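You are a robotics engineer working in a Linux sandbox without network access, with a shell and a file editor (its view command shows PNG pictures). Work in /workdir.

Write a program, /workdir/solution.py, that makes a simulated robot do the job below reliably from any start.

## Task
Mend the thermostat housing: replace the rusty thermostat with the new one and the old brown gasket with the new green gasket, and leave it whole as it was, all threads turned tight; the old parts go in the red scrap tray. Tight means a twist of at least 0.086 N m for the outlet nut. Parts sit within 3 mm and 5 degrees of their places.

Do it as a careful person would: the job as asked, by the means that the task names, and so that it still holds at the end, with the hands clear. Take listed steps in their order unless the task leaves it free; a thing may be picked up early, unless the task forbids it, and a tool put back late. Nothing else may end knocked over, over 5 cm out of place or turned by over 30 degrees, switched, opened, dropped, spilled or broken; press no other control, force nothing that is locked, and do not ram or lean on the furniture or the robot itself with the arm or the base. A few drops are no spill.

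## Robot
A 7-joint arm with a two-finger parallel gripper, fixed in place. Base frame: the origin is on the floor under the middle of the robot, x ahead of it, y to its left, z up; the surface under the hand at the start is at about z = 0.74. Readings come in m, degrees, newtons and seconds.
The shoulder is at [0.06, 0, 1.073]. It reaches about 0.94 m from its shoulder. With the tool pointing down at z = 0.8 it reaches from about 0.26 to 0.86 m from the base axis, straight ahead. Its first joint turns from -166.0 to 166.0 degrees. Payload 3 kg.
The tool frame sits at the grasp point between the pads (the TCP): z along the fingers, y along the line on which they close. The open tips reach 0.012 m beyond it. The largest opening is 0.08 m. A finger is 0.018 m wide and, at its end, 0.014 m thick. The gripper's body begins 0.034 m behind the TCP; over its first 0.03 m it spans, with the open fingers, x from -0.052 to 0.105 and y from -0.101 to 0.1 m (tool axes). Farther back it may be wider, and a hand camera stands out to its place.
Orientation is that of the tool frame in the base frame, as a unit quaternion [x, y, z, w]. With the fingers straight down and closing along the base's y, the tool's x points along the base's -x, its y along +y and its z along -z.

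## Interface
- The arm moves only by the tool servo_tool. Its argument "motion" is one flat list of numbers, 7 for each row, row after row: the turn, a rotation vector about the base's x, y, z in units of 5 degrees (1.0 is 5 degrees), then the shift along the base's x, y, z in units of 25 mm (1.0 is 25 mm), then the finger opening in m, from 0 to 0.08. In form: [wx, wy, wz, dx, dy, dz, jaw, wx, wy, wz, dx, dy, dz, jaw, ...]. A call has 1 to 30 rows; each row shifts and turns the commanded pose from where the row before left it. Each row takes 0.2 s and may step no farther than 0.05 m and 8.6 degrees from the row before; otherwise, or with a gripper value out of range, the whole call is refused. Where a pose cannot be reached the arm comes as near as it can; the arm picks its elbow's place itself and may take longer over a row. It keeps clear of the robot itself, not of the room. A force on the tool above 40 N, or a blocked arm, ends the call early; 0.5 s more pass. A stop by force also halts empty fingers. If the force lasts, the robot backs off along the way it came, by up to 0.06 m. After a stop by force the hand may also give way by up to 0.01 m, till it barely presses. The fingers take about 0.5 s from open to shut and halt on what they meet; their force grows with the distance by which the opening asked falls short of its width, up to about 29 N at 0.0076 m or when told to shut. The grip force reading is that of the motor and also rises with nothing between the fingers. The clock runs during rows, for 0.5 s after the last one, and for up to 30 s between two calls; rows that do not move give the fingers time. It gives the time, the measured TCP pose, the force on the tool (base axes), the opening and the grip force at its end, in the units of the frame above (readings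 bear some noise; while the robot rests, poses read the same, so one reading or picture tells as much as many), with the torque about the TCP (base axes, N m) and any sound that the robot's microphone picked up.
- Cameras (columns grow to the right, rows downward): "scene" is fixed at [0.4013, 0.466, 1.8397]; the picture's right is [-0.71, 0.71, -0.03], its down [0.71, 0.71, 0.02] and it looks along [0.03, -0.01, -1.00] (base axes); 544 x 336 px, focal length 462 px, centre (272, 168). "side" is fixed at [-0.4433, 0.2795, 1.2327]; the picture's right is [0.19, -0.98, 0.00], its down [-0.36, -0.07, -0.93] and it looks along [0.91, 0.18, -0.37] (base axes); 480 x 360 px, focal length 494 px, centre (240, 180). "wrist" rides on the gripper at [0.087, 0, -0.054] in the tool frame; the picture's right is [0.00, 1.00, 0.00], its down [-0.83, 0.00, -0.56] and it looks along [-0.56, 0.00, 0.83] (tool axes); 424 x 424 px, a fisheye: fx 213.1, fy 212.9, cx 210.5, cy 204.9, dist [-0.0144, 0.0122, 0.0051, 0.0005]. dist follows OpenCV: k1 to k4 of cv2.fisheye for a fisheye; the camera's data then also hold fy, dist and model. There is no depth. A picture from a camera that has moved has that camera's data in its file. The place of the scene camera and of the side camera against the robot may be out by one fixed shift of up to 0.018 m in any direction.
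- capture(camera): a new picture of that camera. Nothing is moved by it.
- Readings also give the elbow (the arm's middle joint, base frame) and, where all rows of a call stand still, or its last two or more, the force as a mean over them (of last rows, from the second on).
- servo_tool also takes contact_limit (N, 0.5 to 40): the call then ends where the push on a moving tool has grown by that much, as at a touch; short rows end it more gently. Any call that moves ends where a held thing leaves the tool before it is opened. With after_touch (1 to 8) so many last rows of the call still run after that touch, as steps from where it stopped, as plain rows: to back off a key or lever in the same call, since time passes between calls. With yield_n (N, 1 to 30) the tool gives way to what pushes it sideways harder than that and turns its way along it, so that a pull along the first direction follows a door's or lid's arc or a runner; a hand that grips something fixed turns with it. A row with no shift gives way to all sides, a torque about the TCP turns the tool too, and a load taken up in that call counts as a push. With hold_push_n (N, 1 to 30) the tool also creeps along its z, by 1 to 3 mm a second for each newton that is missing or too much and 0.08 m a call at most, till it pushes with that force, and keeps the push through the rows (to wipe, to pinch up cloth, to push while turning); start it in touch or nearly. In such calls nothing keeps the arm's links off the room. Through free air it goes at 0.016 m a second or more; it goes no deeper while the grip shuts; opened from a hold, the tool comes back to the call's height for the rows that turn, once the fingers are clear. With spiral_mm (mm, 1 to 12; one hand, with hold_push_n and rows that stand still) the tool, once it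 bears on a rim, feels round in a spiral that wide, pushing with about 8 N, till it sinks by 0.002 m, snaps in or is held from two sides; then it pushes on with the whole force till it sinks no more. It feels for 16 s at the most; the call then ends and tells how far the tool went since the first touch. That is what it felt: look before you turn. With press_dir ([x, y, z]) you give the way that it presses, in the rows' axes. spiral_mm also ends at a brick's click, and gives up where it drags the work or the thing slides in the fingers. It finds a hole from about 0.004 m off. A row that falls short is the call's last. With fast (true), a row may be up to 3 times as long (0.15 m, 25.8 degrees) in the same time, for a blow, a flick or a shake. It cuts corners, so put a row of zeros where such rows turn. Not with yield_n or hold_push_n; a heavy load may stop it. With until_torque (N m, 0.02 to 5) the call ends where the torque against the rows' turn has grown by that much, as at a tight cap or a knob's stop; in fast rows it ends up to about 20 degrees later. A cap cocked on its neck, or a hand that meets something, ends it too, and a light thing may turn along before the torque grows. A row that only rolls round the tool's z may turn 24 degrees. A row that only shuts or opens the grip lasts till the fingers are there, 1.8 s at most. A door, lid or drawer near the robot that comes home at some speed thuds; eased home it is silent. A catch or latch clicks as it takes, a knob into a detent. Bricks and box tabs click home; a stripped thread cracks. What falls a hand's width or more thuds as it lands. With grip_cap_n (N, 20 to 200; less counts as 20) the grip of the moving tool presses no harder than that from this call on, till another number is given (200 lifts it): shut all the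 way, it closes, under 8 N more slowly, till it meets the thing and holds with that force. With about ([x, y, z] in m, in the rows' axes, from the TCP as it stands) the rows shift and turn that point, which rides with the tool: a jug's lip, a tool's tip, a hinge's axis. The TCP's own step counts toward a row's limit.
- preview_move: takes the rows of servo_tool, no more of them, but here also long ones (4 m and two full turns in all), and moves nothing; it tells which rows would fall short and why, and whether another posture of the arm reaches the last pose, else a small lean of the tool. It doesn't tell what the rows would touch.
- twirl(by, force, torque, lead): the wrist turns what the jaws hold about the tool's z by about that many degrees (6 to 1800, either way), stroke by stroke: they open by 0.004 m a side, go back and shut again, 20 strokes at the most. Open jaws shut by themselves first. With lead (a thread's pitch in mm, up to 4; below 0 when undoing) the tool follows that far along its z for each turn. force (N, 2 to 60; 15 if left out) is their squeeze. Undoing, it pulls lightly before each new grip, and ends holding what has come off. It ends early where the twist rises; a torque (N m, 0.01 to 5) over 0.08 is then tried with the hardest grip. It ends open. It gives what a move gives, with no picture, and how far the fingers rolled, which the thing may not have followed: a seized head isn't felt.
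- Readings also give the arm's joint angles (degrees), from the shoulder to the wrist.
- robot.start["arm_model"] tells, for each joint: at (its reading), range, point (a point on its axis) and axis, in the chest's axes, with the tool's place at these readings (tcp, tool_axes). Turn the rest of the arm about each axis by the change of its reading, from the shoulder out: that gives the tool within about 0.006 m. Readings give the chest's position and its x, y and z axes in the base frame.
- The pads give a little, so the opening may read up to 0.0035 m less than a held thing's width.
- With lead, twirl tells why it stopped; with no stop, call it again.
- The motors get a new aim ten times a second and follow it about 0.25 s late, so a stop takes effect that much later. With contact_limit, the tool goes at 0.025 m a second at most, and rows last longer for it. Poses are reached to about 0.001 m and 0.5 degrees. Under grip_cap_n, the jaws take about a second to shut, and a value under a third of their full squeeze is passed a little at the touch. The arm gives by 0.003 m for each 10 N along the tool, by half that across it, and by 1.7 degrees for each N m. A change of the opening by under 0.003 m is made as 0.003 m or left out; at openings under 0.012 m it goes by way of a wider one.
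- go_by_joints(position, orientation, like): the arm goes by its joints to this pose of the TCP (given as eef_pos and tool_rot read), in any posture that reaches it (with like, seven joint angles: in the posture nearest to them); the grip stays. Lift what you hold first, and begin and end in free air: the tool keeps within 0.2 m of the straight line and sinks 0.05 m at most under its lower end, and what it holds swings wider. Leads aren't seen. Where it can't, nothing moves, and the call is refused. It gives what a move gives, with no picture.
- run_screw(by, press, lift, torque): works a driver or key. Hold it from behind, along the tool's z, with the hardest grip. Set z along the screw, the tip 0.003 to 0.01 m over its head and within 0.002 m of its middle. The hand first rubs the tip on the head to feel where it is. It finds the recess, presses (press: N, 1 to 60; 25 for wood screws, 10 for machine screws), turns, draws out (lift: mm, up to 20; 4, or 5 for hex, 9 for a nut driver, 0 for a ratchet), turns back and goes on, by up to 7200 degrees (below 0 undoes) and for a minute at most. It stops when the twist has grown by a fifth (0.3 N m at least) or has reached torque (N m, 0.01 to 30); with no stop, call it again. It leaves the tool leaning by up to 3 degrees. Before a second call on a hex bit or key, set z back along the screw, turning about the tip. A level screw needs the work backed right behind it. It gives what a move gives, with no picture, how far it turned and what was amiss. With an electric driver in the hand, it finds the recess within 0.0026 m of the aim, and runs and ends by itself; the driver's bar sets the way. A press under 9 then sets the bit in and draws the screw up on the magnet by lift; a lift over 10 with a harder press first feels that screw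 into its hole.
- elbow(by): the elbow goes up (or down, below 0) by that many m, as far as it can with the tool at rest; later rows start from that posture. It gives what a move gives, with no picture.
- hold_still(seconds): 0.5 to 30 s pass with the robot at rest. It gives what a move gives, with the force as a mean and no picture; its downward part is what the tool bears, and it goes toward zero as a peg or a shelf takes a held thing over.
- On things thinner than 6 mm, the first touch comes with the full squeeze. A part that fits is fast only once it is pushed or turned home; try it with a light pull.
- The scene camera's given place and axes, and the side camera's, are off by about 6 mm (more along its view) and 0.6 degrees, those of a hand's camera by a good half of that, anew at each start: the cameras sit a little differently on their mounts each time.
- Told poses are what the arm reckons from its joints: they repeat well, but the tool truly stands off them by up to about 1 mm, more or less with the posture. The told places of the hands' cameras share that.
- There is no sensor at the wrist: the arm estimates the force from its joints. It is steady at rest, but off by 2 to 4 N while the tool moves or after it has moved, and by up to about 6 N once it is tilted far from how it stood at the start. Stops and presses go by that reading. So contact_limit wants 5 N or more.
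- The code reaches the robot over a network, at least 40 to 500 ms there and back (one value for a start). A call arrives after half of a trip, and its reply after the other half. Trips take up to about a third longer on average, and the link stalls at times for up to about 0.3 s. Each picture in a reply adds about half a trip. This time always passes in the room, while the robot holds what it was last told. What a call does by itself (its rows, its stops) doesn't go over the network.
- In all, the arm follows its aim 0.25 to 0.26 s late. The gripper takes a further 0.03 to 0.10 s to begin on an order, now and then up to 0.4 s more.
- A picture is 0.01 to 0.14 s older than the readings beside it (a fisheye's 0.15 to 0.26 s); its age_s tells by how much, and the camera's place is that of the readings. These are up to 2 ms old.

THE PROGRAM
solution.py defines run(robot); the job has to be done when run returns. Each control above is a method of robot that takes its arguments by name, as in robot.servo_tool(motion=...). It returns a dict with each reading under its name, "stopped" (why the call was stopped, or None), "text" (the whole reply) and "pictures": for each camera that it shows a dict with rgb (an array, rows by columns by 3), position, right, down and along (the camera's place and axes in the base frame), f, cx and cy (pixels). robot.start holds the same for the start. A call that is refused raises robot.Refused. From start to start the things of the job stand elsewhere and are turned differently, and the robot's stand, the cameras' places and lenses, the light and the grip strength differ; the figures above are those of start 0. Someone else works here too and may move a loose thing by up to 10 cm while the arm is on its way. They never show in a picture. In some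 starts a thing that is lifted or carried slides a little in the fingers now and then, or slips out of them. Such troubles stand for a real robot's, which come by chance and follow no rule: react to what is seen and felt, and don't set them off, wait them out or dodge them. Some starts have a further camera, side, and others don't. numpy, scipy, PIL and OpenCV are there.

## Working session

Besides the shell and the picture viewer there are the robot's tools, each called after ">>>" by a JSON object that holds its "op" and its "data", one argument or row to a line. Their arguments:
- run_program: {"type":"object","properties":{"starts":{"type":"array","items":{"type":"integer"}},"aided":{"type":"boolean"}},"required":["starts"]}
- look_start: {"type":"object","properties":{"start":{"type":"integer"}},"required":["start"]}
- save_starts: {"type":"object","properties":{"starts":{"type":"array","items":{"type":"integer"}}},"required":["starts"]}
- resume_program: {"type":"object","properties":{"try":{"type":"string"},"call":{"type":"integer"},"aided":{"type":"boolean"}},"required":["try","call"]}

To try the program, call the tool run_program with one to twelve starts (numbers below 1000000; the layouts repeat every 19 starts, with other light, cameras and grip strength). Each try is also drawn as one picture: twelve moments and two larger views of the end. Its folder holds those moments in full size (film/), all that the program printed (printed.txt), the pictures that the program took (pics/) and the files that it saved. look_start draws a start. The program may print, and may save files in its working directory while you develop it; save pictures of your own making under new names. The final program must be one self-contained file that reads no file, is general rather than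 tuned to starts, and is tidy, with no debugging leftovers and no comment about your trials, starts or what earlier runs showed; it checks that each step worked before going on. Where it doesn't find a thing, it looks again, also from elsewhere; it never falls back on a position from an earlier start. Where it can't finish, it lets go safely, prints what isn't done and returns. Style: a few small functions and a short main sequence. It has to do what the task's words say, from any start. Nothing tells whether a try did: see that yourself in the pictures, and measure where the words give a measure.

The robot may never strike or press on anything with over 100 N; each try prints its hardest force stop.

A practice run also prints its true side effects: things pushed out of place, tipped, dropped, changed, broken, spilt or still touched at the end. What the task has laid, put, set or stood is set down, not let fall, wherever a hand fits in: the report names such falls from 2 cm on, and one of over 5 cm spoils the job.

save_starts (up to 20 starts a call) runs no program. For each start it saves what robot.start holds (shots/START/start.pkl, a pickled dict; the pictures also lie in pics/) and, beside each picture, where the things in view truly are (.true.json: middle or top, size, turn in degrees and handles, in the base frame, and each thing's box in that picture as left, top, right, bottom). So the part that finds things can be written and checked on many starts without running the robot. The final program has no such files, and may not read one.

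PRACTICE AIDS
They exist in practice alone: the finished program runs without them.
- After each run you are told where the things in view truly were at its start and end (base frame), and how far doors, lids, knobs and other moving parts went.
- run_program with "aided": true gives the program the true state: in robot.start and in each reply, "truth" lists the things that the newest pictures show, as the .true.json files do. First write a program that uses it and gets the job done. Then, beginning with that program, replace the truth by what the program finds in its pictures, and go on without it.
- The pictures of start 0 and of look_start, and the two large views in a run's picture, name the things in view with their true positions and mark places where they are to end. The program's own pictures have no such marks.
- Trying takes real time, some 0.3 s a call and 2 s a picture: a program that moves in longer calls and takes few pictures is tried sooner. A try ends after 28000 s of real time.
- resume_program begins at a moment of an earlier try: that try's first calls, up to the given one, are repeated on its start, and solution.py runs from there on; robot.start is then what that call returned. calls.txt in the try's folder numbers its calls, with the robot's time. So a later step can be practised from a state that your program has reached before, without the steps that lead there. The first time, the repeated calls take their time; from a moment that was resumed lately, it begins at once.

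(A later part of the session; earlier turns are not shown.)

```bash
cd /workdir && cat src/e_bench.py
```

```text
# ---------------------------------------------------------------- the bench

def surface_points(solid, spacing):
    """Points along the lines between a body's corners."""
    points = [solid.points]
    for start, end in itertools.combinations(solid.points, 2):
        points.append(np.linspace(start, end, int(np.linalg.norm(end - start) / spacing) + 2))
    points = np.vstack(points)
    points = points[solid.distance(points) > -0.5 * MM]
    return points[np.unique(np.round(points / (spacing / 2)), axis=0, return_index=True)[1]]


SKIN = {solid: surface_points(solid, min(solid.radius / 6, 0.03 if solid is HAND[-1] else 0.012))
        for solid in HAND + FINGER}


def distance(bodies, others):
    """The least distance between two sets of placed solids, up to 0.03 m."""
    least = 0.03
    if bodies and others:
        ours, theirs = [np.array([(*apply(pose, body.middle), body.radius) for body, pose in group])
                        for group in (bodies, others)]
        gaps = np.linalg.norm(ours[:, None, :3] - theirs[:, :3], axis=2) - ours[:, 3:] - theirs[:, 3]
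        for i, j in np.argwhere(gaps < least):
            (one, here), (other, there) = bodies[i], others[j]
            across = inverse(there) @ here
            least = min(least, other.distance(apply(across, SKIN.get(one, one.points))).min(),
                        one.distance(apply(inverse(across), other.points)).min())
    return least


def lowest(bodies):
    return min(apply(pose, body.points)[:, 2].min() for body, pose in bodies)


def placed(thing, pose):
    return [(solid, pose) for solid in thing.bulk]


# Where the hand stands for pictures of the whole bench, as x, y and yaw against the housing.
STATIONS = [[(-0.07, 0, 0), (-0.05, 0.22, 0), (-0.05, -0.25, 0)], [(0, -0.15, 120), (0, 0.1, 150), (0, 0.1, -70)],
            [(-0.2, -0.2, 0), (-0.2, 0, 0), (-0.2, 0.2, 0)]]


class Bench:
    """What is known of the bench: where each thing was last seen, what the hand holds, and how its camera sits."""

    GRID = 0.005

    def __init__(self, robot):
        self.arm = Arm(robot)
        self.mount = np.zeros(6)
        self.table = 0.74
        self.places = {}
        self.load = None
        self.failed = []
        self.corner, self.bare = None, None

    @property
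    def housing(self):
        return self.places[HOUSING]

    def seat(self, part):
        return self.housing @ SEATS[part]

    def seated(self, part):
        """Whether the part was last seen in its place on the housing."""
        if part not in self.places:
            return False
        off = inverse(self.seat(part)) @ self.places[part]
        turned = wrap(bearing(off[:3, 0]), part.period)
        return np.linalg.norm(off[:3, 3]) < 0.003 and tilt(off) < 4 and abs(turned) < 5

    def bodies(self, *but):
        return [body for thing, pose in self.places.items() if thing not in but for body in placed(thing, pose)]

    def room(self, hand, gap, *but):
        """How much room the hand has in that pose. The fingers need less than its body, so theirs counts fourfold."""
        body, tips, others = [(solid, hand) for solid in HAND], fingers(hand, gap, FINGER), self.bodies(*but)
        if lowest(tips) < self.table + 0.5 * MM:
            return 0.0
        return min(distance(body, others), lowest(body) - self.table, 4 * distance(tips, others))

    def passes(self, hand):
        """Whether the hand and its load can move through that pose well clear of everything."""
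        part, _, grip = self.load or (None, None, None)
        bodies = [(solid, hand) for solid in HAND] + fingers(hand, self.arm.held_width or self.arm.jaw, FINGER)
        others = self.bodies(part)
        if part:
            bodies += placed(part, hand @ grip)
        elif HOUSING in self.places and not self.seated(OUTLET):
            others += placed(OUTLET, raised(self.seat(OUTLET), 0.005))
        return min(distance(bodies, others), lowest(bodies) - self.table) > (0.025 if part else 0.018)

    def travel(self, goal):
        """Go to the goal through the air: a load no higher than it need be, the empty hand over all loose things."""
        arm = self.arm
        arm.unwind(self.table + 0.36)
        path = [arm.within_reach(pose) for pose in arm.between(arm.aim, goal, 0.02, 7.5)]
        low = min(arm.aim[2, 3], goal[2, 3])
        if not self.load and np.linalg.norm((goal - arm.aim)[:2, 3]) > 0.03:
            low = max(low, self.table + 0.11)
        bend = BEND_BACK if self.load and min(arm.posture(hand)[1] for hand in (arm.aim, goal)) < BEND else BEND
        columns = [[raised(pose, z - pose[2, 3]) for z in np.arange(low, self.table + 0.3, 0.005)] for pose in path]
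        heights = np.array([next((hand[2, 3] for hand in column if arm.posture(hand)[1] > bend and self.passes(hand)),
                                 self.table + 0.3) for column in columns])
        heights = ndimage.maximum_filter1d(heights, 3)
        heights[0], heights[-1] = max(heights[0], arm.aim[2, 3]), max(heights[-1], goal[2, 3])
        heights = np.minimum(np.maximum.accumulate(heights), np.maximum.accumulate(heights[::-1])[::-1])
        for i in [*range(1, len(path)), *range(len(path) - 1, 0, -1)]:
            heights[i - 1:i + 1] = np.maximum(heights[i - 1:i + 1], heights[i - 1:i + 1].max() - 0.02)
        stops = [arm.within_reach(raised(pose, z - pose[2, 3])) for pose, z in zip(path, heights)] + [goal]
        arm.run([row for stop in stops for row in arm.rows(stop, turn=8.4)])

    def look(self, hand=None):
        if hand is not None:
            self.travel(hand)
        return View(self.arm.picture(), self.mount, self.arm.pose, self.arm.gap)

    def overview(self, point, yaw, height=0.3):
        """A picture from high over a point, or from as near to it as the arm comes."""
        out = unit((point - self.arm.shoulder) * [1, 1, 0])
        for back in np.r_[np.arange(0, 0.4, 0.02), -np.arange(0, 0.2, 0.02)]:
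            hand = hand_at([*(point - back * out)[:2], self.table + height], yaw)
            if self.arm.strain(hand) < np.inf and self.passes(hand):
                return self.look(hand)
        return self.look()

    def overviews(self, stations):
        yaw = bearing(self.housing[:3, 0])
        return [self.overview(apply(self.housing, (x, y, 0)), yaw + turn) for x, y, turn in stations]

    def cells(self, points):
        """The indices of points in the map of the bare table."""
        index = np.rint((np.asarray(points)[..., :2] - self.corner) / self.GRID).astype(int)
        return tuple(np.moveaxis(index.clip(0, len(self.bare) - 1), -1, 0))

    def map_table(self, views):
        """Note where any of the views shows bare table."""
        self.corner = self.housing[:2, 3] - 0.7
        steps = np.arange(0, 1.4, self.GRID)
        points = np.array([(*(self.corner + step), self.table) for step in itertools.product(steps, steps)])
        bare = np.zeros(len(points), bool)
        for view in views:
            pixels = view.project(points)
            shown = view.shows(pixels)
            bare[shown] |= view.mask(is_table)[tuple(np.rint(pixels[shown]).astype(int).T[::-1])]
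        patches = ndimage.label(ndimage.binary_opening(bare.reshape(len(steps), -1), iterations=2))[0]
        self.bare = patches == np.bincount(patches[patches > 0]).argmax()

    def find_leaflet(self):
        """The leaflet's foot is a long straight edge behind the housing, with bare table before it and beside it."""
        span = np.linspace(-0.2, 0.2, 21)
        before = [(-0.008, y, 0) for y in span] + [(x, y, 0) for x in (0.01, 0.02, 0.03) for y in (-0.22, 0.22)]
        behind = [(x, y, 0) for x in (0.008, 0.04) for y in span]
        shifts = apply(self.housing, box(range(70, 400, 5), range(-400, 400, 10), [0]))
        most = 0.6
        for yaw in bearing(self.housing[:3, 0]) + np.arange(-44, 45, 2):
            clear, covered = [self.bare[self.cells(shifts[:, None] + apply(frame(yaw=yaw), points))].mean(axis=1)
                              for points in (before, behind)]
            score = clear - covered - 0.3 * np.linalg.norm(shifts - self.housing[:3, 3], axis=1) + 0.1
            if score.max() > most:
                most, self.places[LEAFLET] = score.max(), frame(shifts[score.argmax()], yaw)

    def free_spots(self, part, near, space):
        """Points on the bare table with about that much space round them, each with a cost, the best first."""
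        spots = apply(self.housing, box(range(-300, 160, 20), range(-440, 450, 20), [0]))
        spaces = self.GRID * ndimage.distance_transform_edt(self.bare)[self.cells(spots)]
        for thing, pose in self.places.items():
            if thing is not part and thing is not LEAFLET:
                rim = apply(pose, thing.points)[:, :2]
                keep_off = 0.03 if thing in (NEW_GASKET, NEW_THERMOSTAT) else 0.0
                spaces = np.minimum(spaces, cKDTree(rim).query(spots[:, :2])[0] - keep_off)
        costs = np.linalg.norm(spots - near, axis=1) + 5 * (space - spaces).clip(0)
        costs += 5 * (np.abs(np.linalg.norm((spots - self.arm.shoulder)[:, :2], axis=1) - 0.59) - 0.13).clip(0)
        return [(costs[i] - costs.min(), spots[i]) for i in costs.argsort()[:12] if spaces[i] > part.radius + 0.01]

    def sightings(self, thing, views, last=None, within=9.0, hunches=()):
        """The poses in which the views may show the thing, as (match, pose), the best first."""
        screens = self.bodies(thing)
        starts = [*hunches] if last is None else [last]
        if thing in SEATS:
            starts.append(self.seat(thing))
        yaw = 0.0 if last is None else bearing(last[:3, 0])
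        for view in views:
            for pixel in blobs(thing, view, self.table, screens):
                for level in self.levels(view, pixel, screens):
                    point = view.on_level(pixel, level)
                    if np.hypot(*point[:2]) < 1.1 and (last is None or apart(frame(point), last) < within):
                        starts += guesses(thing, view, pixel, level, yaw)
        found = []
        for start in starts:
            showing = [view for view in views if view.shows(view.project(apply(start, [thing.middle])))[0]]
            if not showing:
                continue
            rise, lean = (1, 1) if len(showing) == 1 else (5, 8 if tilt(start) > 5 else 3)
            if thing in (TRAY, REST):
                rise = lean = 0
            match, pose = track(thing.marks, start, showing, (8, 8, rise, lean, lean, 8), screens, (7, 4, 2, 2))
            match *= coloured(thing, pose, showing)
            if thing.foot(pose) > self.table - 0.008 and not self.mistaken(thing, pose):
                found.append((match + 0.03 * (start is last) - 0.05 * (len(views) - len(showing)), pose))
        return sorted(found, key=lambda entry: -entry[0])

    def mistaken(self, thing, pose):
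        """Whether that sighting is rather of the thing's twin, or of the casting, which is as grey as the outlet."""
        if thing is OUTLET:
            return distance(placed(OUTLET, pose), placed(HOUSING, self.housing)) < -0.006
        twin, middle = TWINS.get(thing), apply(pose, thing.middle)
        return twin in self.places and np.hypot(*(apply(self.places[twin], twin.middle) - middle)[:2]) < 0.012

    def levels(self, view, pixel, screens):
        """The heights on which something seen at this pixel may rest: the table, or what stands in the way."""
        point = view.on_level(pixel, self.table)[None]
        leaflet = placed(LEAFLET, self.places[LEAFLET]) if LEAFLET in self.places else []
        if view.blocked(point, leaflet + view.fingers)[0] < 0.93:
            return []
        rise = (view.pose[2, 3] - self.table) * max(1 - view.blocked(point, screens)[0], 0)
        return [self.table, self.table + rise] if rise > 0.006 else [self.table + rise]

    def propped(self, thing, views, near):
        """Guesses at how a gasket may lean or hang on something near that point."""
        rusty = placed(OLD_THERMOSTAT, self.places[OLD_THERMOSTAT])[:1] if OLD_THERMOSTAT in self.places else []
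        masks = [ndimage.binary_opening(view.mask(thing.colour) & ~view.covered(rusty), np.ones((3, 3)))
                 for view in views]
        return askew(*stencil(thing), views, masks, [*near[:2], self.table + 0.05], [0.12, 0.12, 0.05])

    def viewpoints(self, thing, pose):
        """Two poses of the hand from which its camera sees the thing from near by and from different sides."""
        middle, top = apply(pose, thing.middle), apply(pose, thing.points)[:, 2].max()
        low = max(top, self.table + 0.065)
        out = middle - self.arm.shoulder
        options = []
        for turn in range(-90, 181, 30):
            offsets = itertools.product((0.03, 0.05, 0.08, 0.12, 0.16), (0, 0.04, 0.08, 0.14))
            for cost, lift, back in sorted((z + x * (2.5 if abs(turn) > 30 else 0.6), z, x) for z, x in offsets):
                hand = hand_at([*(middle[:2] - back * unit(out[:2])), low + lift], bearing(out) + turn)
                if self.arm.strain(hand) < np.inf and self.passes(hand):
                    eye = apply(hand, (0.087, 0, -0.054))
                    hidden = any(body.entry(apply(inverse(at), eye), apply(inverse(at), [[*middle[:2], top]]))[0] < 0.9
                                 for body, at in self.bodies(thing) + fingers(hand, self.arm.jaw, FINGER))
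                    options.append((cost + 0.2 * hidden + 2e-4 * abs(turn - self.arm.twist(self.arm.aim)), turn, hand))
                    break
        if not options:
            return []
        first = min(options, key=lambda option: option[0])
        second = min(options, key=lambda option: option[0] + 2e-3 * max(90 - abs(option[1] - first[1]), 0))
        return [first[2], second[2]]

    def inspect(self, thing, pose, trust=0.0):
        """Look at the thing closely from two sides and follow it if it has moved. None if it is not about there.

        Right at the given pose its match may fall short by `trust`.
        """
        for bonus in (trust, 0, 0):
            self.places[thing] = pose
            views = [self.look(hand) for hand in self.viewpoints(thing, pose)]
            match, seen = (self.sightings(thing, views, pose, 0.06) + [(0, pose)])[0]
            if thing in LOOK_ALIKES and match > thing.sure - 0.2:
                others = [track(thing.shape, seen @ other, views, (1, 1, 2, 3, 3, 10), self.bodies(thing), (4, 2, 2))
                          for other in LOOK_ALIKES[thing]]
                better, seen = max(others, key=lambda entry: entry[0] - 0.02 * (tilt(entry[1]) > 90))
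                match = max(match, better * coloured(thing, seen, views))
            if match + bonus * (apart(seen, pose) < 0.006) > thing.sure and apart(seen, pose) < 0.04:
                self.places[thing] = self.squared(thing, seen, pose)
                return self.places[thing]
            if match > thing.sure:
                pose = seen
                continue
            match, pose = (self.sightings(thing, views[-1:], pose, 0.2) + [(0, pose)])[0]
            if match < thing.sure - 0.1:
                break
        del self.places[thing]
        return None

    def squared(self, thing, pose, last):
        """Of the thing's look-alike turns take that nearest the last, and set it level if it stands so."""
        yaw = bearing(pose[:3, 0])
        like = bearing(last[:3, 0]) + wrap(yaw - bearing(last[:3, 0]), thing.period)
        if tilt(pose) > min(LEANS, 0.2 / thing.radius):
            return pose @ frame(yaw=like - yaw) if tilt(pose) < LEANS else pose
        level = frame((0, 0, self.table if abs(pose[2, 3] - self.table) < 0.003 else pose[2, 3]), like)
        level[:2, 3] = (apply(pose, thing.middle) - apply(level, thing.middle))[:2]
        return level

    def find(self, thing):
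        """The thing's pose: where it was last, or else where a search finds it."""
        if thing not in self.places:
            return self.search(thing, self.housing[:3, 3])
        last = self.places[thing]
        self.arm.move(jaw=0.08 if self.room(self.arm.aim, 0.08) > 0.02 else None)
        pose = self.inspect(thing, last, 0.15)
        return self.search(thing, last[:3, 3]) if pose is None else pose

    def search(self, thing, near):
        """Look for the thing from above, first round a point and then all over the bench."""
        yaws = bearing(near - self.arm.shoulder) + np.array([0, 120, -70])
        for stations in [None, *STATIONS]:
            views = self.overviews(stations) if stations else [self.overview(near, yaw, 0.2) for yaw in yaws]
            tried, hunches = [], self.propped(thing, views, near) if thing in GASKETS else []
            for match, guess in self.sightings(thing, views, hunches=hunches):
                if match > thing.sure - 0.15 and len(tried) < 3 and all(apart(guess, other) > 0.03 for other in tried):
                    tried.append(guess)
                    if self.inspect(thing, guess, np.clip(match - thing.sure, 0, 0.12)) is not None:
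                        return self.places[thing]
        raise Stuck(f'the {thing.name} was not found')


def find_housing(bench):
    """Find the blue plate in the first pictures, or else by a sweep, and confirm it from above."""
    arm = bench.arm
    views = [View(picture) for picture in arm.robot.start['pictures'].values()]
    hints = [hint for view in views for hint in bench.sightings(ASSEMBLY, [view])]
    points = [pose[:3, 3] for match, pose in sorted(hints, key=lambda hint: -hint[0])[:2] if match > 0.35]
    for point in points + [0.65 * heading(yaw) for yaw in (45, 0, 90, -45, -90)]:
        out = bearing(point - arm.shoulder)
        for match, pose in bench.sightings(ASSEMBLY, [bench.overview(point - 0.07 * heading(out), out)])[:1]:
            if match > 0.45:
                out = bearing(pose[:3, 3] - arm.shoulder)
                return frame([*pose[:2, 3], bench.table], out + wrap(bearing(pose[:3, 0]) - out, 180))
    raise Stuck('the housing was not found')


def calibrate(bench, views):
    """Find the housing's pose and the camera's true place on the hand together, from the plate, nuts, neck and pads."""
    start = bench.housing
    marks = [(HOUSING.shape, np.eye(4), HOUSING), (OUTLET.shape[1:], SEATS[OUTLET], OUTLET),
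             *[(part.shape, SEATS[part], part) for part in NUTS.values()]]
    sights = []
    for i, view in enumerate(views):
        def camera(numbers, view=view):
            return inverse(view.mounted(numbers[6:12]))

        def housing(numbers, i=i):
            return nudged(start, numbers[:6] + np.r_[numbers[12 + 3 * i:15 + 3 * i], 0, 0, 0])

        sights += [(view, shape, lambda x, at=at, camera=camera, housing=housing: camera(x) @ housing(x) @ at,
                    view.fingers + bench.bodies(thing)) for shape, at, thing in marks]
        sights += [(view, pad, lambda x, at=at, camera=camera: camera(x) @ at, [])
                   for pad, at in fingers(view.hand, view.gap, [PAD])]
    spread = [0.01, 0.01, 0.002, 0, 0, 3] + [0.0035] * 3 + [0.35] * 3 + [0.2 * MM] * 3 * len(views)
    numbers, match = fit_edges(sights, spread, (14, 9, 5, 3, 2, 2))
    if match < 0.5:
        raise Stuck('the housing does not look as it should')
    bench.mount = numbers[6:12]
    for view in views:
        view.pose = view.mounted(bench.mount)
    return nudged(start, numbers[:6])


def survey(bench):
    """Find the housing exactly, the other things roughly, and where the table is bare."""
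    def note(housing):
        bench.places[HOUSING], bench.table = housing, housing[2, 3]
        bench.places.update({part: bench.seat(part) for part in (OLD_THERMOSTAT, OLD_GASKET, OUTLET, *NUTS.values())})

    bench.places.clear()
    note(find_housing(bench))
    bench.arm.move(jaw=0.03)
    wide = bench.overviews(STATIONS[0])
    bench.map_table(wide)
    bench.find_leaflet()
    close = [bench.look(bench.housing @ hand_at((0, y, 0.19), yaw, pitch))
             for y, yaw, pitch in ((0.03, -75, -10), (0, 0, 0), (-0.03, 90, -15), (0, 165, 0))]
    note(calibrate(bench, close + wide))
    bench.map_table(wide + close)
    bench.find_leaflet()
    for thing in (TRAY, REST, NEW_GASKET, NEW_THERMOSTAT):
        for match, pose in bench.sightings(thing, wide)[:1]:
            if match > thing.sure - 0.15:
                bench.places[thing] = bench.squared(thing, pose, pose)
    for thing in (TRAY, NEW_GASKET, NEW_THERMOSTAT):
        if thing not in bench.places:
            bench.find(thing)
    return True
```

```bash
cd /workdir && cat src/f_job.py
```

```text
# ---------------------------------------------------------------- picking and placing

class Hold:
    """A way to hold a part, in mm: the point between the fingertips and how high they stay over its foot.

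    `turns` are the hand's yaws against the part; without them the part is round there and may lie in any way.
    At a cost, the hand may be off them by one of the `skews`.
    """

    bend, slack, depth = BEND, 0.003, 0.006

    def __init__(self, point, floor, opening, width, turns=None, skews=(0,)):
        self.point, self.turns, self.skews = MM * np.array(point, float), turns, skews
        self.floor, self.opening, self.width = MM * floor, MM * opening, MM * width

    def hand(self, point, turn, pitch):
        """The hand round that point, with the part's foot at height zero."""
        hand = hand_at(point, turn, pitch) @ frame((0, 0, self.depth - 0.012))
        return raised(hand, max(self.floor - apply(hand, box((-9, 9), [0], [12]))[:, 2].min(), 0))

    def hands(self, part, pose):
        """The poses in which the hand can hold the part where it is, each with a cost."""
        foot = frame((0, 0, part.foot(pose)))
        if self.turns and tilt(pose) < (45 if self is TAB else LEANS):
            base, turns = pose, self.turns
        elif self.turns is None and LEANS < tilt(pose) < 180 - LEANS:
            base, turns = foot, bearing(pose[:3, 2]) + np.array([0, 180])
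        elif self.turns is None and (tilt(pose) > LEANS or self is RIM):
            base, turns = foot, range(0, 360, 30)
        else:
            return []
        point = apply(inverse(base) @ pose, self.point)
        return [(0.002 * abs(pitch) + 0.015 * abs(skew), base @ self.hand(point, turn + skew, pitch))
                for turn, skew, pitch in itertools.product(turns, self.skews, PITCHES)]


class Pinch(Hold):
    """A rough hold for a part however it lies: across a line in the part, square to one, or any way without them."""

    bend, slack = BEND_BACK, 0.007

    def __init__(self, point, floor, opening, width, along=(0, 0, 0), across=None, depth=6):
        super().__init__(point, floor, opening, width)
        self.along, self.across, self.depth = along, across, MM * depth

    def hands(self, part, pose):
        line = pose[:3, :3] @ self.along if self.across is None else np.cross(pose[:3, :3] @ self.across, UP)
        if self.across is not None and np.linalg.norm(line) < 0.8:
            return []
        ways = [(bearing(line) + turn, skew) for turn in (0, 180) for skew in SKEWS]
        if np.hypot(*line[:2]) < 0.5:
            ways = [(turn, 0) for turn in range(0, 360, 15)]
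        foot = part.foot(pose)
        point = apply(pose, self.point) - foot * UP
        return [(0.002 * abs(pitch) + 0.015 * abs(skew) + 40 * abs(off),
                 raised(self.hand(point + off * heading(turn + skew), turn + skew, pitch), foot))
                for (turn, skew), pitch, off in itertools.product(ways, PITCHES, (0, -0.004, 0.004, -0.007, 0.007))]


class Faces(Hold):
    """A hold for a gasket that stands steeply: by its faces, near its upper edge."""

    bend = BEND_BACK

    def hands(self, part, pose):
        normal, (points, signs) = pose[:3, 2], stencil(part)
        if abs(normal[2]) > 0.77:
            return []
        down, ring = unit(normal * normal[2] - UP), apply(pose, points[(signs > 0) & (points[:, 0] > -0.025)])
        upper = ring[np.abs(ring @ down - (apply(pose, part.points) @ down).min() - 0.016) < 0.01]
        bases = [np.r_[np.c_[np.cross(way, down), way, down, point], [[0, 0, 0, 1]]]
                 for way in (normal, -normal) for point in upper]
        return [(0.002 * abs(pitch), base @ frame(pitch=pitch) @ frame((0, 0, -0.004)))
                for base in bases for pitch in PITCHES]


PITCHES = (0, -15, 11, 17, -23, 23, 30, 38, 45, 50)
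SKEWS = (0, -10, 10, -20, 20)
TAB = Hold((-55.6, 0, 10.5), 4.5, 18, 2.4, (90, -90), SKEWS)
TAB_SIDES = Pinch((-52, 0, 6), 2, 32, 17.4, across=(0, 1, 0))
FACES = Faces((0, 0, 0), 0, 30, 2.4)
WALLS = [Pinch(30.3 * heading(turn) + 1.5 * UP, 0.6, 24, 11.4, across=heading(turn), depth=depth)
         for depth in (6, 1.5) for turn in (0, 28, -28, 150, -150)]
BRIDGE, RIM = Hold((0, 0, 44), 38, 30, 11.5, (0, 180)), Hold((0, 0, 29), 2, 68, 53, None, SKEWS)
FLATS = Hold((0, 0, 9), 4, 24, 12.4, range(0, 360, 60), (0, -15, 15, 30))
COLLAR = Hold((0, 0, 3), 1.6, 26, 16, None, SKEWS)
NECK, LYING_NECK = Hold((0, 0, 51), 40, 55, 34, range(0, 360, 30)), Hold((0, 0, 52), 2, 55, 34)
HOLDS = {OLD_GASKET: [TAB, TAB_SIDES], NEW_GASKET: [TAB], OLD_THERMOSTAT: [RIM, BRIDGE], NEW_THERMOSTAT: [BRIDGE, RIM],
         OUTLET: [NECK, LYING_NECK], **dict.fromkeys(NUTS.values(), [FLATS, COLLAR])}
PINCHES = {**dict.fromkeys(GASKETS, [TAB_SIDES, FACES, *WALLS]),
           **dict.fromkeys((OLD_THERMOSTAT, NEW_THERMOSTAT), [Pinch((0, 0, 28), 2, 70, 47)]),
           **dict.fromkeys(NUTS.values(), [Pinch((0, 0, 5), 1.6, 24, 14)]),
           OUTLET: [Pinch((0, 0, 52), 2, 55, 34, (0, 0, 1))]}


def cheapest(options, price):
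    """The option with the least price, as (price, ...), or None. Each starts with a lower bound, and these rise."""
    choice, least = None, np.inf
    for option in options:
        if option[0] >= least - 0.02:
            break
        cost = price(*option)
        if cost < least:
            choice, least = (cost, *option[1:]), cost
    return choice


def awkwardness(bench, hand, hold, part):
    """The cost of a pose of the hand: small where it has room, endless where it has none or is out of reach."""
    strain, room = bench.arm.strain(hand, hold.bend), 1.0
    for height in (0, 0.025, 0.05):
        if strain == np.inf or room < 0.003:
            return np.inf
        room = min(room, bench.room(raised(hand, height), hold.opening, part))
    return np.inf if room < 0.003 else strain + 15 * max(0.015 - room, 0) + 60 * max(0.008 - room, 0)


def plan_put(bench, part, hold, grip, goal):
    """The best of a goal's poses of the hand, as (cost, hand). For any grip, a goal gives them by rising cost."""
    return cheapest(goal(grip), lambda cost, hand: cost + awkwardness(bench, hand, hold, part))


def plan_pick(bench, part, goal, holds):
    """The best way to take the part so that it can be put at the goal, as (cost, hand, hold, cost of the hold)."""
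    pose, options = bench.places[part], []
    for rank, hold in enumerate(holds[part]):
        for cost, hand in hold.hands(part, pose):
            cost += 0.1 * rank + 0.1 * (hold is NECK) * (1 - abs(hand[:3, 1] @ pose[:3, 1]))
            cost += bench.arm.strain(hand, hold.bend) + 0.5 * (hold is TAB_SIDES)
            cost += sum(apart(hand, other) < 0.012 and np.abs(hand - other).max() < 0.2 for other in bench.failed)
            if cost < np.inf and tilt(hand) > 128:
                options.append((cost + next(iter(goal(inverse(hand) @ pose)), [np.inf])[0], hand, hold, cost))

    def price(_, hand, hold, cost):
        if distance([(solid, hand) for solid in HAND], placed(part, pose)) < 0.003:
            return np.inf
        cost += awkwardness(bench, hand, hold, part)
        plan = plan_put(bench, part, hold, inverse(hand) @ pose, goal) if cost < np.inf else None
        return cost + plan[0] if plan else np.inf

    return cheapest(sorted(options, key=lambda option: option[0]), price)


def on_seat(bench, part):
    turns = (0, 180) if part is NEW_THERMOSTAT else (0,)
    return lambda grip: [(0, bench.seat(part) @ frame(yaw=turn) @ inverse(grip)) for turn in turns]


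def on_spots(part, spots, fits=lambda pose: True):
    """The goal of setting a part down on one of the (cost, point) spots: upright, or else leaning across the arm."""
    leans = [frame(pitch=pitch) for pitch in PITCHES]
    if part in GASKETS:
        leans += [frame(pitch=65), frame(pitch=80), *[frame(yaw=90, pitch=roll, spin=-90) for roll in (40, -40)]]
    hands = np.array([hand_at((0, 0, 0), yaw) @ lean for yaw in range(0, 360, 30) for lean in leans])
    tips = (box((-9, 9), [0], [12]) @ hands[:, 2, :3].T).min(axis=0)
    points = np.reshape([point for _, point in spots], (-1, 3))
    base = np.add.outer([0.001 * (180 - tilt(hand)) for hand in hands], [cost for cost, _ in spots])

    def goal(grip):
        poses = hands @ grip
        upright = np.abs(poses[:, 2, 2:3]) if part is OLD_GASKET else poses[:, 2, 2:3]
        costs = base + 0.57 * np.arccos(upright.clip(-1, 1)) + 0.3 * np.abs(poses[:, :2, 2] @ unit(points[:, :2]).T)
        for i, j in zip(*np.unravel_index(costs.argsort(axis=None), costs.shape)):
            under = apply(poses[i], part.middle * [1, 1, 0.5])
            shift = points[j] - [*under[:2], min(part.foot(poses[i]), tips[i] - 0.0025)]
            if fits(moved(poses[i], shift)):
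                yield costs[i, j], moved(hands[i], shift)
    return goal


def aside(bench, part):
    """The goal of setting a part down where there is room round it; the new thermostat rather in its rest."""
    near = apply(bench.housing, (-0.15, 3 * SEATS[part][1, 3], 0))
    if part in (NEW_GASKET, NEW_THERMOSTAT):
        near = bench.places[part][:3, 3]
    on_table = on_spots(part, bench.free_spots(part, near, max(0.07 + part.radius, 0.12)))
    if part is not NEW_THERMOSTAT or REST not in bench.places:
        return on_table
    in_rest = on_spots(part, [(0, bench.places[REST][:3, 3] + 0.014 * UP)], lambda pose: tilt(pose) < 22)
    return lambda grip: itertools.chain(in_rest(grip), ((cost + 1, hand) for cost, hand in on_table(grip)))


def lies_in_tray(bench, part, pose, margin=0.0):
    inside = np.abs(apply(inverse(bench.places[TRAY]) @ pose, part.points)[:, :2]) < np.array([0.077, 0.107]) - margin
    return inside.all() and part.foot(pose) < bench.table + 0.015


def in_tray(bench, part):
    """The goal of setting an old part down in its own half of the tray, clear of the walls and of the other one."""
    tray, others = bench.places[TRAY], bench.bodies(part, TRAY)
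    spots = []
    for x, y in itertools.product(np.linspace(-0.036, 0.036, 5), np.linspace(-0.066, 0.066, 7)):
        spot = apply(tray, (x, y, 0.004))
        crowding = max(0.015 - distance(placed(part, frame(spot)), others), 0)
        spots.append((20 * crowding + 2 * abs(y - (0.044 if part is OLD_GASKET else -0.055)) + 0.3 * abs(x), spot))
    return on_spots(part, spots, lambda pose: lies_in_tray(bench, part, pose, 0.012))


def in_hand(bench, spread=(0.5, 0.5, 6, 1, 2, 1)):
    """See how the part sits in the fingers; it may have sunk, swung or spun between them. Returns the view."""
    part, hold, grip = bench.load
    view = bench.look()
    pose, screens = view.hand @ grip, bench.bodies(part)
    reaches = (12, 7, 4, 2, 2) if spread[2] > 2 else (4, 2, 2)
    match, seen = track(part.shape, pose, [view], spread, screens, reaches, view.hand)
    if match < 0.5:
        starts = [raised(view.hand @ frame(pitch=swing) @ frame(yaw=spin) @ grip, -sunk * MM)
                  for sunk, swing, spin in itertools.product((0, 6, 12), range(-36, 37, 12), (0, -15, 15))]
        better, other = best(track(part.shape, start, [view], (3, 0.5, 4, 1, 6, 8), screens, (10, 5, 3, 2), view.hand)
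                             for start in starts)
        match, seen = best([(match, seen), (better - 0.1, other)])
    if match > 0.3:
        bench.load = part, hold, inverse(view.hand) @ seen
    return view


def grasp(bench, part, hold, pose):
    """Shut the fingers on a part that is at this pose."""
    arm = bench.arm
    arm.move(jaw=0.0)
    if abs(arm.gap - hold.width) > 0.0008 + 0.2 * hold.width:
        arm.release(hold.opening)
        raise Mishap(f'the fingers missed the {part.name}')
    arm.held_width, bench.load = arm.gap, (part, hold, inverse(arm.pose) @ pose)


def reach_down(bench, hand, hold, part):
    """Bring the open fingers down round a part, feeling for anything in their way."""
    arm = bench.arm
    arm.move(jaw=hold.opening)
    over = apply(bench.places[part], part.points)[:, 2].max() + 0.02 - hand[2, 3]
    bench.travel(raised(hand, over))
    arm.settle()
    if arm.touch(hand, 0.003) and apart(arm.pose, hand) > hold.slack:
        raise Mishap(f'the fingers met something on their way to the {part.name}')
    arm.settle()


def pick(bench, part, hand, hold):
    """Take hold of the part and lift it. A pose of the hand in which that fails is shunned from then on."""
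    pose = bench.places[part]
    bench.failed.append(hand)
    reach_down(bench, hand, hold, part)
    grasp(bench, part, hold, pose)
    in_hand(bench, (1, 1, 0.3, 0.5, 0.5, 2))
    below = [gasket for gasket in GASKETS if bench.seated(gasket)]
    if part is OUTLET and below and apart(pose, bench.seat(OUTLET)) < 0.008:
        shed(bench, below[0])
    else:
        lift(bench, part, pose)
    bench.failed.pop()


def lift(bench, part, pose):
    """Lift the held part. A gasket that leans on the housing is also drawn out from under the flange."""
    arm, away = bench.arm, 0.03 * heading(bearing((pose - bench.housing)[:3, 3]))
    leaning = part in GASKETS and LEANS < tilt(pose) < 180 - LEANS and apart(pose, bench.housing) < 0.13
    if leaning:
        arm.touch(moved(arm.aim, away + 0.003 * UP), 0.004)
    arm.move(raised(arm.aim, 0.028), step=0.005)
    if leaning:
        arm.touch(moved(arm.aim, away), 0.004)


def shed(bench, gasket):
    """Hold the outlet just off its seat, still on the studs, till the gasket no longer clings to it."""
    arm, seat, low = bench.arm, bench.seat(gasket), raised(bench.arm.aim, 0.012)
    for _ in range(4):
        arm.touch(low, 0.003)
        arm.wait(20)
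        arm.wait(20)
        arm.move(raised(low, 0.03), step=0.005)
        view = bench.look()
        screens = bench.bodies(gasket, OUTLET) + placed(OUTLET, view.hand @ bench.load[2])
        down, up = [track(gasket.shape, raised(seat, z), [view], [1] * 6, screens, (4, 2, 2))[0] for z in (0, 0.042)]
        if down > up:
            return


def hover(bench, goal):
    """Carry the part over its goal, planning anew if it has shifted in the fingers. Returns the pose it is to get."""
    for _ in range(4):
        part, hold, grip = bench.load
        plan = plan_put(bench, part, hold, grip, goal)
        if plan is None:
            raise Mishap(f'there is no room to set the {part.name} down')
        over = next((z for z in np.arange(0.02, 0.15, 0.004) if bench.passes(raised(plan[1], z))), 0.06)
        bench.travel(raised(plan[1], over))
        view = in_hand(bench)
        if np.abs(bench.load[2] - grip).max() < 0.06 and apart(bench.load[2], grip) < 0.008:
            break
    target = plan[1] @ grip
    if part is NEW_GASKET:
        screens = placed(part, view.hand @ bench.load[2])
        match, housing = track(HOUSING.shape, bench.housing, [view], (1, 1, 0, 0, 0, 0.3), screens, (3, 2, 2))
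        target = housing @ inverse(bench.housing) @ target if match > 0.6 else target
    return target


def lower(bench, goal):
    """Carry the part to its goal and lower it till it touches. Returns how high over the goal it then is."""
    arm, part, target = bench.arm, bench.load[0], hover(bench, goal)
    hand, others = target @ inverse(bench.load[2]), bench.bodies(part)
    free = next(z for z in np.arange(0.006, 0.5, 0.002) if distance(placed(part, raised(target, z)), others) > 0.005)
    if not arm.touch(raised(hand, free), 0.004):
        arm.settle()
        arm.touch(raised(hand, -0.003))
    if arm.pose[2, 3] - hand[2, 3] > 0.0025:
        in_hand(bench)
    return (arm.pose @ bench.load[2] - target)[2, 3]


def let_go(bench):
    part, hold, grip = bench.load
    bench.places[part], bench.load = bench.arm.pose @ grip, None
    bench.arm.release(hold.opening)
    hand = bench.arm.aim
    bench.arm.move(moved(hand, 0.035 * (UP if abs(hand[2, 1]) < 0.3 else -hand[:3, 2])), step=0.012)


def put(bench, goal, within):
    """Set the held part down at the goal; where it stops too high, lift it and try again."""
    for _ in range(5):
        if lower(bench, goal) < within:
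            return let_go(bench)
        bench.arm.move(raised(bench.arm.aim, 0.012), step=0.004)
    raise Mishap(f'the {bench.load[0].name} does not go down into its place')


def take(bench, part, goal):
    """Pick the part up so that it can go to the goal. If no grip allows that, set it aside and return False."""
    for way, holds in ((None, HOLDS), (aside, HOLDS), (aside, PINCHES)):
        goal = way(bench, part) if way else goal
        plan = plan_pick(bench, part, goal, holds)
        if plan is not None:
            pick(bench, part, *plan[1:3])
            if way:
                put(bench, goal, 0.012)
            return way is None
    raise Stuck(f'the {part.name} lies where the hand cannot take it')


def back_off(bench, height):
    """Let go and lift the hand to that height over the table."""
    arm = bench.arm
    arm.release(min(max(arm.jaw, arm.gap + 0.01), 0.08))
    arm.move(raised(arm.aim, max(bench.table + height - arm.aim[2, 3], 0.02)), step=0.02)


def recover(bench):
    """After a mishap: stand a part that is still held aside, or back off and search for one that was lost."""
    arm = bench.arm
    if arm.held_width:
        return put(bench, aside(bench, bench.load[0]), 0.012)
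    lost, _, grip = bench.load or (None, None, np.eye(4))
    last, bench.load = arm.pose @ grip, None
    bench.places.pop(lost, None)
    with contextlib.suppress(Mishap):
        back_off(bench, 0.2)
    if lost:
        arm.move(jaw=0.08)
        bench.places[lost] = bench.squared(lost, bench.search(lost, last[:3, 3]), last)


def persist(bench, step, *arguments):
    """Repeat a step until it reports that its work is done, recovering from any mishap."""
    trouble = None
    for _ in range(12):
        try:
            if trouble:
                recover(bench)
            trouble = None
            if step(bench, *arguments):
                return
        except Mishap as mishap:
            trouble = mishap
    raise Stuck(trouble or 'it failed again and again')


# ---------------------------------------------------------------- the nuts

THREAD = 1.25 * MM / 6  # a nut's travel in one stroke of 60 degrees
NUT_LEANS = {1: 11, -1: -15}  # the hand's pitch at each nut, in degrees
STROKES = 37  # about so many strokes lie between the start of the thread and the seat


def nut_hand(bench, side, turn, strokes):
    """The hand round a nut that is so many strokes above its seat. It leans outward, clear of the outlet's neck."""
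    return raised(bench.seat(NUTS[side]), strokes * THREAD) @ FLATS.hand(FLATS.point, 90 + turn, NUT_LEANS[side])


def stroke(bench, side, way, strokes, stops=(1,)):
    """Shut the fingers on the nut and turn it by 60 degrees, up (way 1) or down (way -1) its thread.

    Returns the gaps between the fingers at those shares of the stroke.
    """
    arm = bench.arm
    rows, gaps = arm.correction() + arm.rows(jaw=0.0), []
    for share in stops:
        rows += arm.rows(nut_hand(bench, side, way * (60 * share - 30), strokes + way * share), turn=20)
        arm.run(rows, fast=True)
        rows, gaps = [], gaps + [arm.gap]
        if arm.gap < FLATS.width / 2:
            raise Mishap('the nut is not on its stud')
    return gaps


def regrip(bench, side, way, strokes):
    arm = bench.arm
    arm.run(arm.rows(jaw=FLATS.opening) + arm.rows(nut_hand(bench, side, -30 * way, strokes), turn=20), fast=True)


def comes_off(bench):
    """Pull lightly on the nut. If it is still on its thread, ease off again."""
    arm = bench.arm
    start, height = arm.aim, arm.pose[2, 3]
    arm.move(raised(start, 0.005))
    if arm.pose[2, 3] - height > 0.0028:
        return True
    arm.move(start)
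    return False


def unscrew(bench, side, strokes):
    """Turn a nut off its stud and keep hold of it."""
    nut = NUTS[side]
    reach_down(bench, nut_hand(bench, side, -30, strokes), FLATS, nut)
    for count in range(strokes, STROKES + 15):
        stroke(bench, side, 1, min(count, STROKES - 1))
        height = min(count + 1, STROKES)
        bench.places[nut] = raised(bench.seat(nut), height * THREAD)
        if count >= STROKES - 6 and comes_off(bench):
            grip = inverse(nut_hand(bench, side, 30, 0)) @ bench.seat(nut) @ frame(yaw=120)
            bench.arm.held_width, bench.load = FLATS.width, (nut, FLATS, grip)
            return bench.arm.move(raised(bench.arm.aim, 0.015), step=0.005)
        regrip(bench, side, 1, min(height, STROKES - 1))
    raise Mishap('the nut does not come off')


def on_stud(bench, side):
    """The goal of holding a nut on the tip of its stud, with the hand ready to turn it down."""
    ready = nut_hand(bench, side, 30, STROKES)

    def goal(grip):
        tip = raised(bench.seat(NUTS[side]), STROKES * THREAD)
        hands = [tip @ frame(yaw=turn) @ inverse(grip) for turn in range(0, 360, 60)]
        offs = [np.abs(hand - ready)[:3, :3].max() for hand in hands]
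        return [(2 * off, hand) for off, hand in zip(offs, hands) if off < 0.15]
    return goal


def start_thread(bench, side):
    """Press the held nut on the stud's tip and turn it till a pull no longer lifts it."""
    arm = bench.arm
    for _ in range(6):
        if lower(bench, on_stud(bench, side)) < 0.0025:
            axis = frame(apply(arm.aim @ bench.load[2], (0, 0, 0)))
            start = raised(arm.pose, -0.0015)
            hands = [axis @ frame(yaw=-turn) @ inverse(axis) @ start for turn in range(0, 61, 6)]
            arm.run([row for hand in hands for row in arm.rows(hand)])
            arm.move(raised(arm.aim, 0.0015))
            if not comes_off(bench):
                bench.places[NUTS[side]], bench.load, arm.held_width = arm.pose @ bench.load[2], None, 0.0
                return
        arm.move(raised(arm.aim, 0.012), step=0.004)
    raise Mishap('the nut does not take its thread')


def run_down(bench, side, strokes):
    """Turn a nut down till, in two strokes running, it stands fast and its corners wedge the fingers apart."""
    flats, wedged = FLATS.width, 0
    for count in range(strokes, -15, -1):
        regrip(bench, side, -1, max(count, 1))
        gaps = stroke(bench, side, -1, max(count, 1), (0.5, 1))
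        bench.places[NUTS[side]] = raised(bench.seat(NUTS[side]), max(count - 1, 0) * THREAD)
        flats = min(flats, *gaps)
        wedged = wedged + 1 if max(gaps) > flats + 0.0008 else 0
        if wedged == 2:
            bench.arm.release(FLATS.opening)
            return bench.arm.move(raised(bench.arm.aim, 0.03), step=0.012)
    raise Mishap('the nut does not come tight')


def strokes_up(bench, side):
    """How many strokes above its seat the nut is seen on its stud; None if it is elsewhere."""
    at = apply(inverse(bench.seat(NUTS[side])), bench.find(NUTS[side])[:3, 3])
    if np.linalg.norm(at[:2]) > 0.004 or at[2] > 0.012 or tilt(bench.places[NUTS[side]]) > LEANS:
        return None
    return 0 if at[2] < 0.0015 else min(int(at[2] / THREAD), STROKES - 1)


# ---------------------------------------------------------------- the steps
# Each looks first, returns True if its work is done, and otherwise has a go at it.

def take_off_nut(bench, side):
    strokes = strokes_up(bench, side)
    if strokes is None:
        return off_housing(bench, NUTS[side])
    unscrew(bench, side, strokes)
    put(bench, aside(bench, NUTS[side]), 0.012)


def off_housing(bench, part):
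    pose = bench.places[part]
    if part.foot(pose) < bench.table + 0.05:
        return True
    goal = aside(bench, part)
    if take(bench, part, goal):
        put(bench, goal, 0.012)


def take_off_outlet(bench):
    bench.find(OUTLET)
    return off_housing(bench, OUTLET)


def scrap(bench, part):
    bench.find(TRAY)
    if lies_in_tray(bench, part, bench.find(part), -0.013):
        return True
    goal = in_tray(bench, part)
    if take(bench, part, goal):
        put(bench, goal, 0.012)


def take_out(bench, part):
    """Scrap an old part. If it is seen on the table but cannot be taken there, it gets another try at the end."""
    try:
        return scrap(bench, part)
    except Stuck:
        if part not in bench.places or part.foot(bench.places[part]) > bench.table + 0.03:
            raise
        return True


def fit(bench, part):
    bench.find(part)
    if bench.seated(part):
        return True
    if take(bench, part, on_seat(bench, part)):
        put(bench, on_seat(bench, part), 0.003)


def fit_nut(bench, side):
    strokes = strokes_up(bench, side)
    if strokes is not None:
        reach_down(bench, nut_hand(bench, side, 30, strokes), FLATS, NUTS[side])
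    elif take(bench, NUTS[side], on_stud(bench, side)):
        start_thread(bench, side)
        strokes = STROKES - 1
    else:
        return False
    run_down(bench, side, strokes)
    strokes = strokes_up(bench, side)
    if strokes is not None and strokes >= 12:
        unscrew(bench, side, strokes)
        put(bench, aside(bench, NUTS[side]), 0.012)
    return strokes is not None and strokes < 12


STEPS = [('look the bench over', survey),
         ('take off the left nut', take_off_nut, 1), ('take off the right nut', take_off_nut, -1),
         ('take off the water outlet', take_off_outlet),
         ('take out the old gasket', take_out, OLD_GASKET), ('take out the rusty thermostat', take_out, OLD_THERMOSTAT),
         ('fit the new thermostat', fit, NEW_THERMOSTAT), ('fit the new gasket', fit, NEW_GASKET),
         ('fit the water outlet', fit, OUTLET),
         ('fit and tighten the left nut', fit_nut, 1), ('fit and tighten the right nut', fit_nut, -1),
         ('leave the old gasket in the tray', scrap, OLD_GASKET),
         ('leave the rusty thermostat in the tray', scrap, OLD_THERMOSTAT)]


def withdraw(bench):
    """Set down what the hand still holds, if need be right where it is, and lift the hand clear."""
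    arm = bench.arm
    carry_on = contextlib.suppress(Mishap, Stuck, arm.robot.Refused)
    with carry_on:
        if arm.held_width:
            recover(bench)
    with carry_on:
        if arm.held_width:
            arm.touch(raised(arm.aim, bench.table - arm.aim[2, 3]), 0.004)
    with carry_on:
        back_off(bench, 0.25)


def run(robot):
    bench, steps = Bench(robot), list(STEPS)
    try:
        while steps:
            persist(bench, *steps[0][1:])
            steps.pop(0)
        print('The thermostat and the gasket are replaced, both nuts are tight and the old parts lie in the tray.')
    except (Stuck, Mishap, robot.Refused) as trouble:
        print(f'Stopped: {trouble}. Not done:', '; '.join(step[0] for step in steps))
    withdraw(bench)
```

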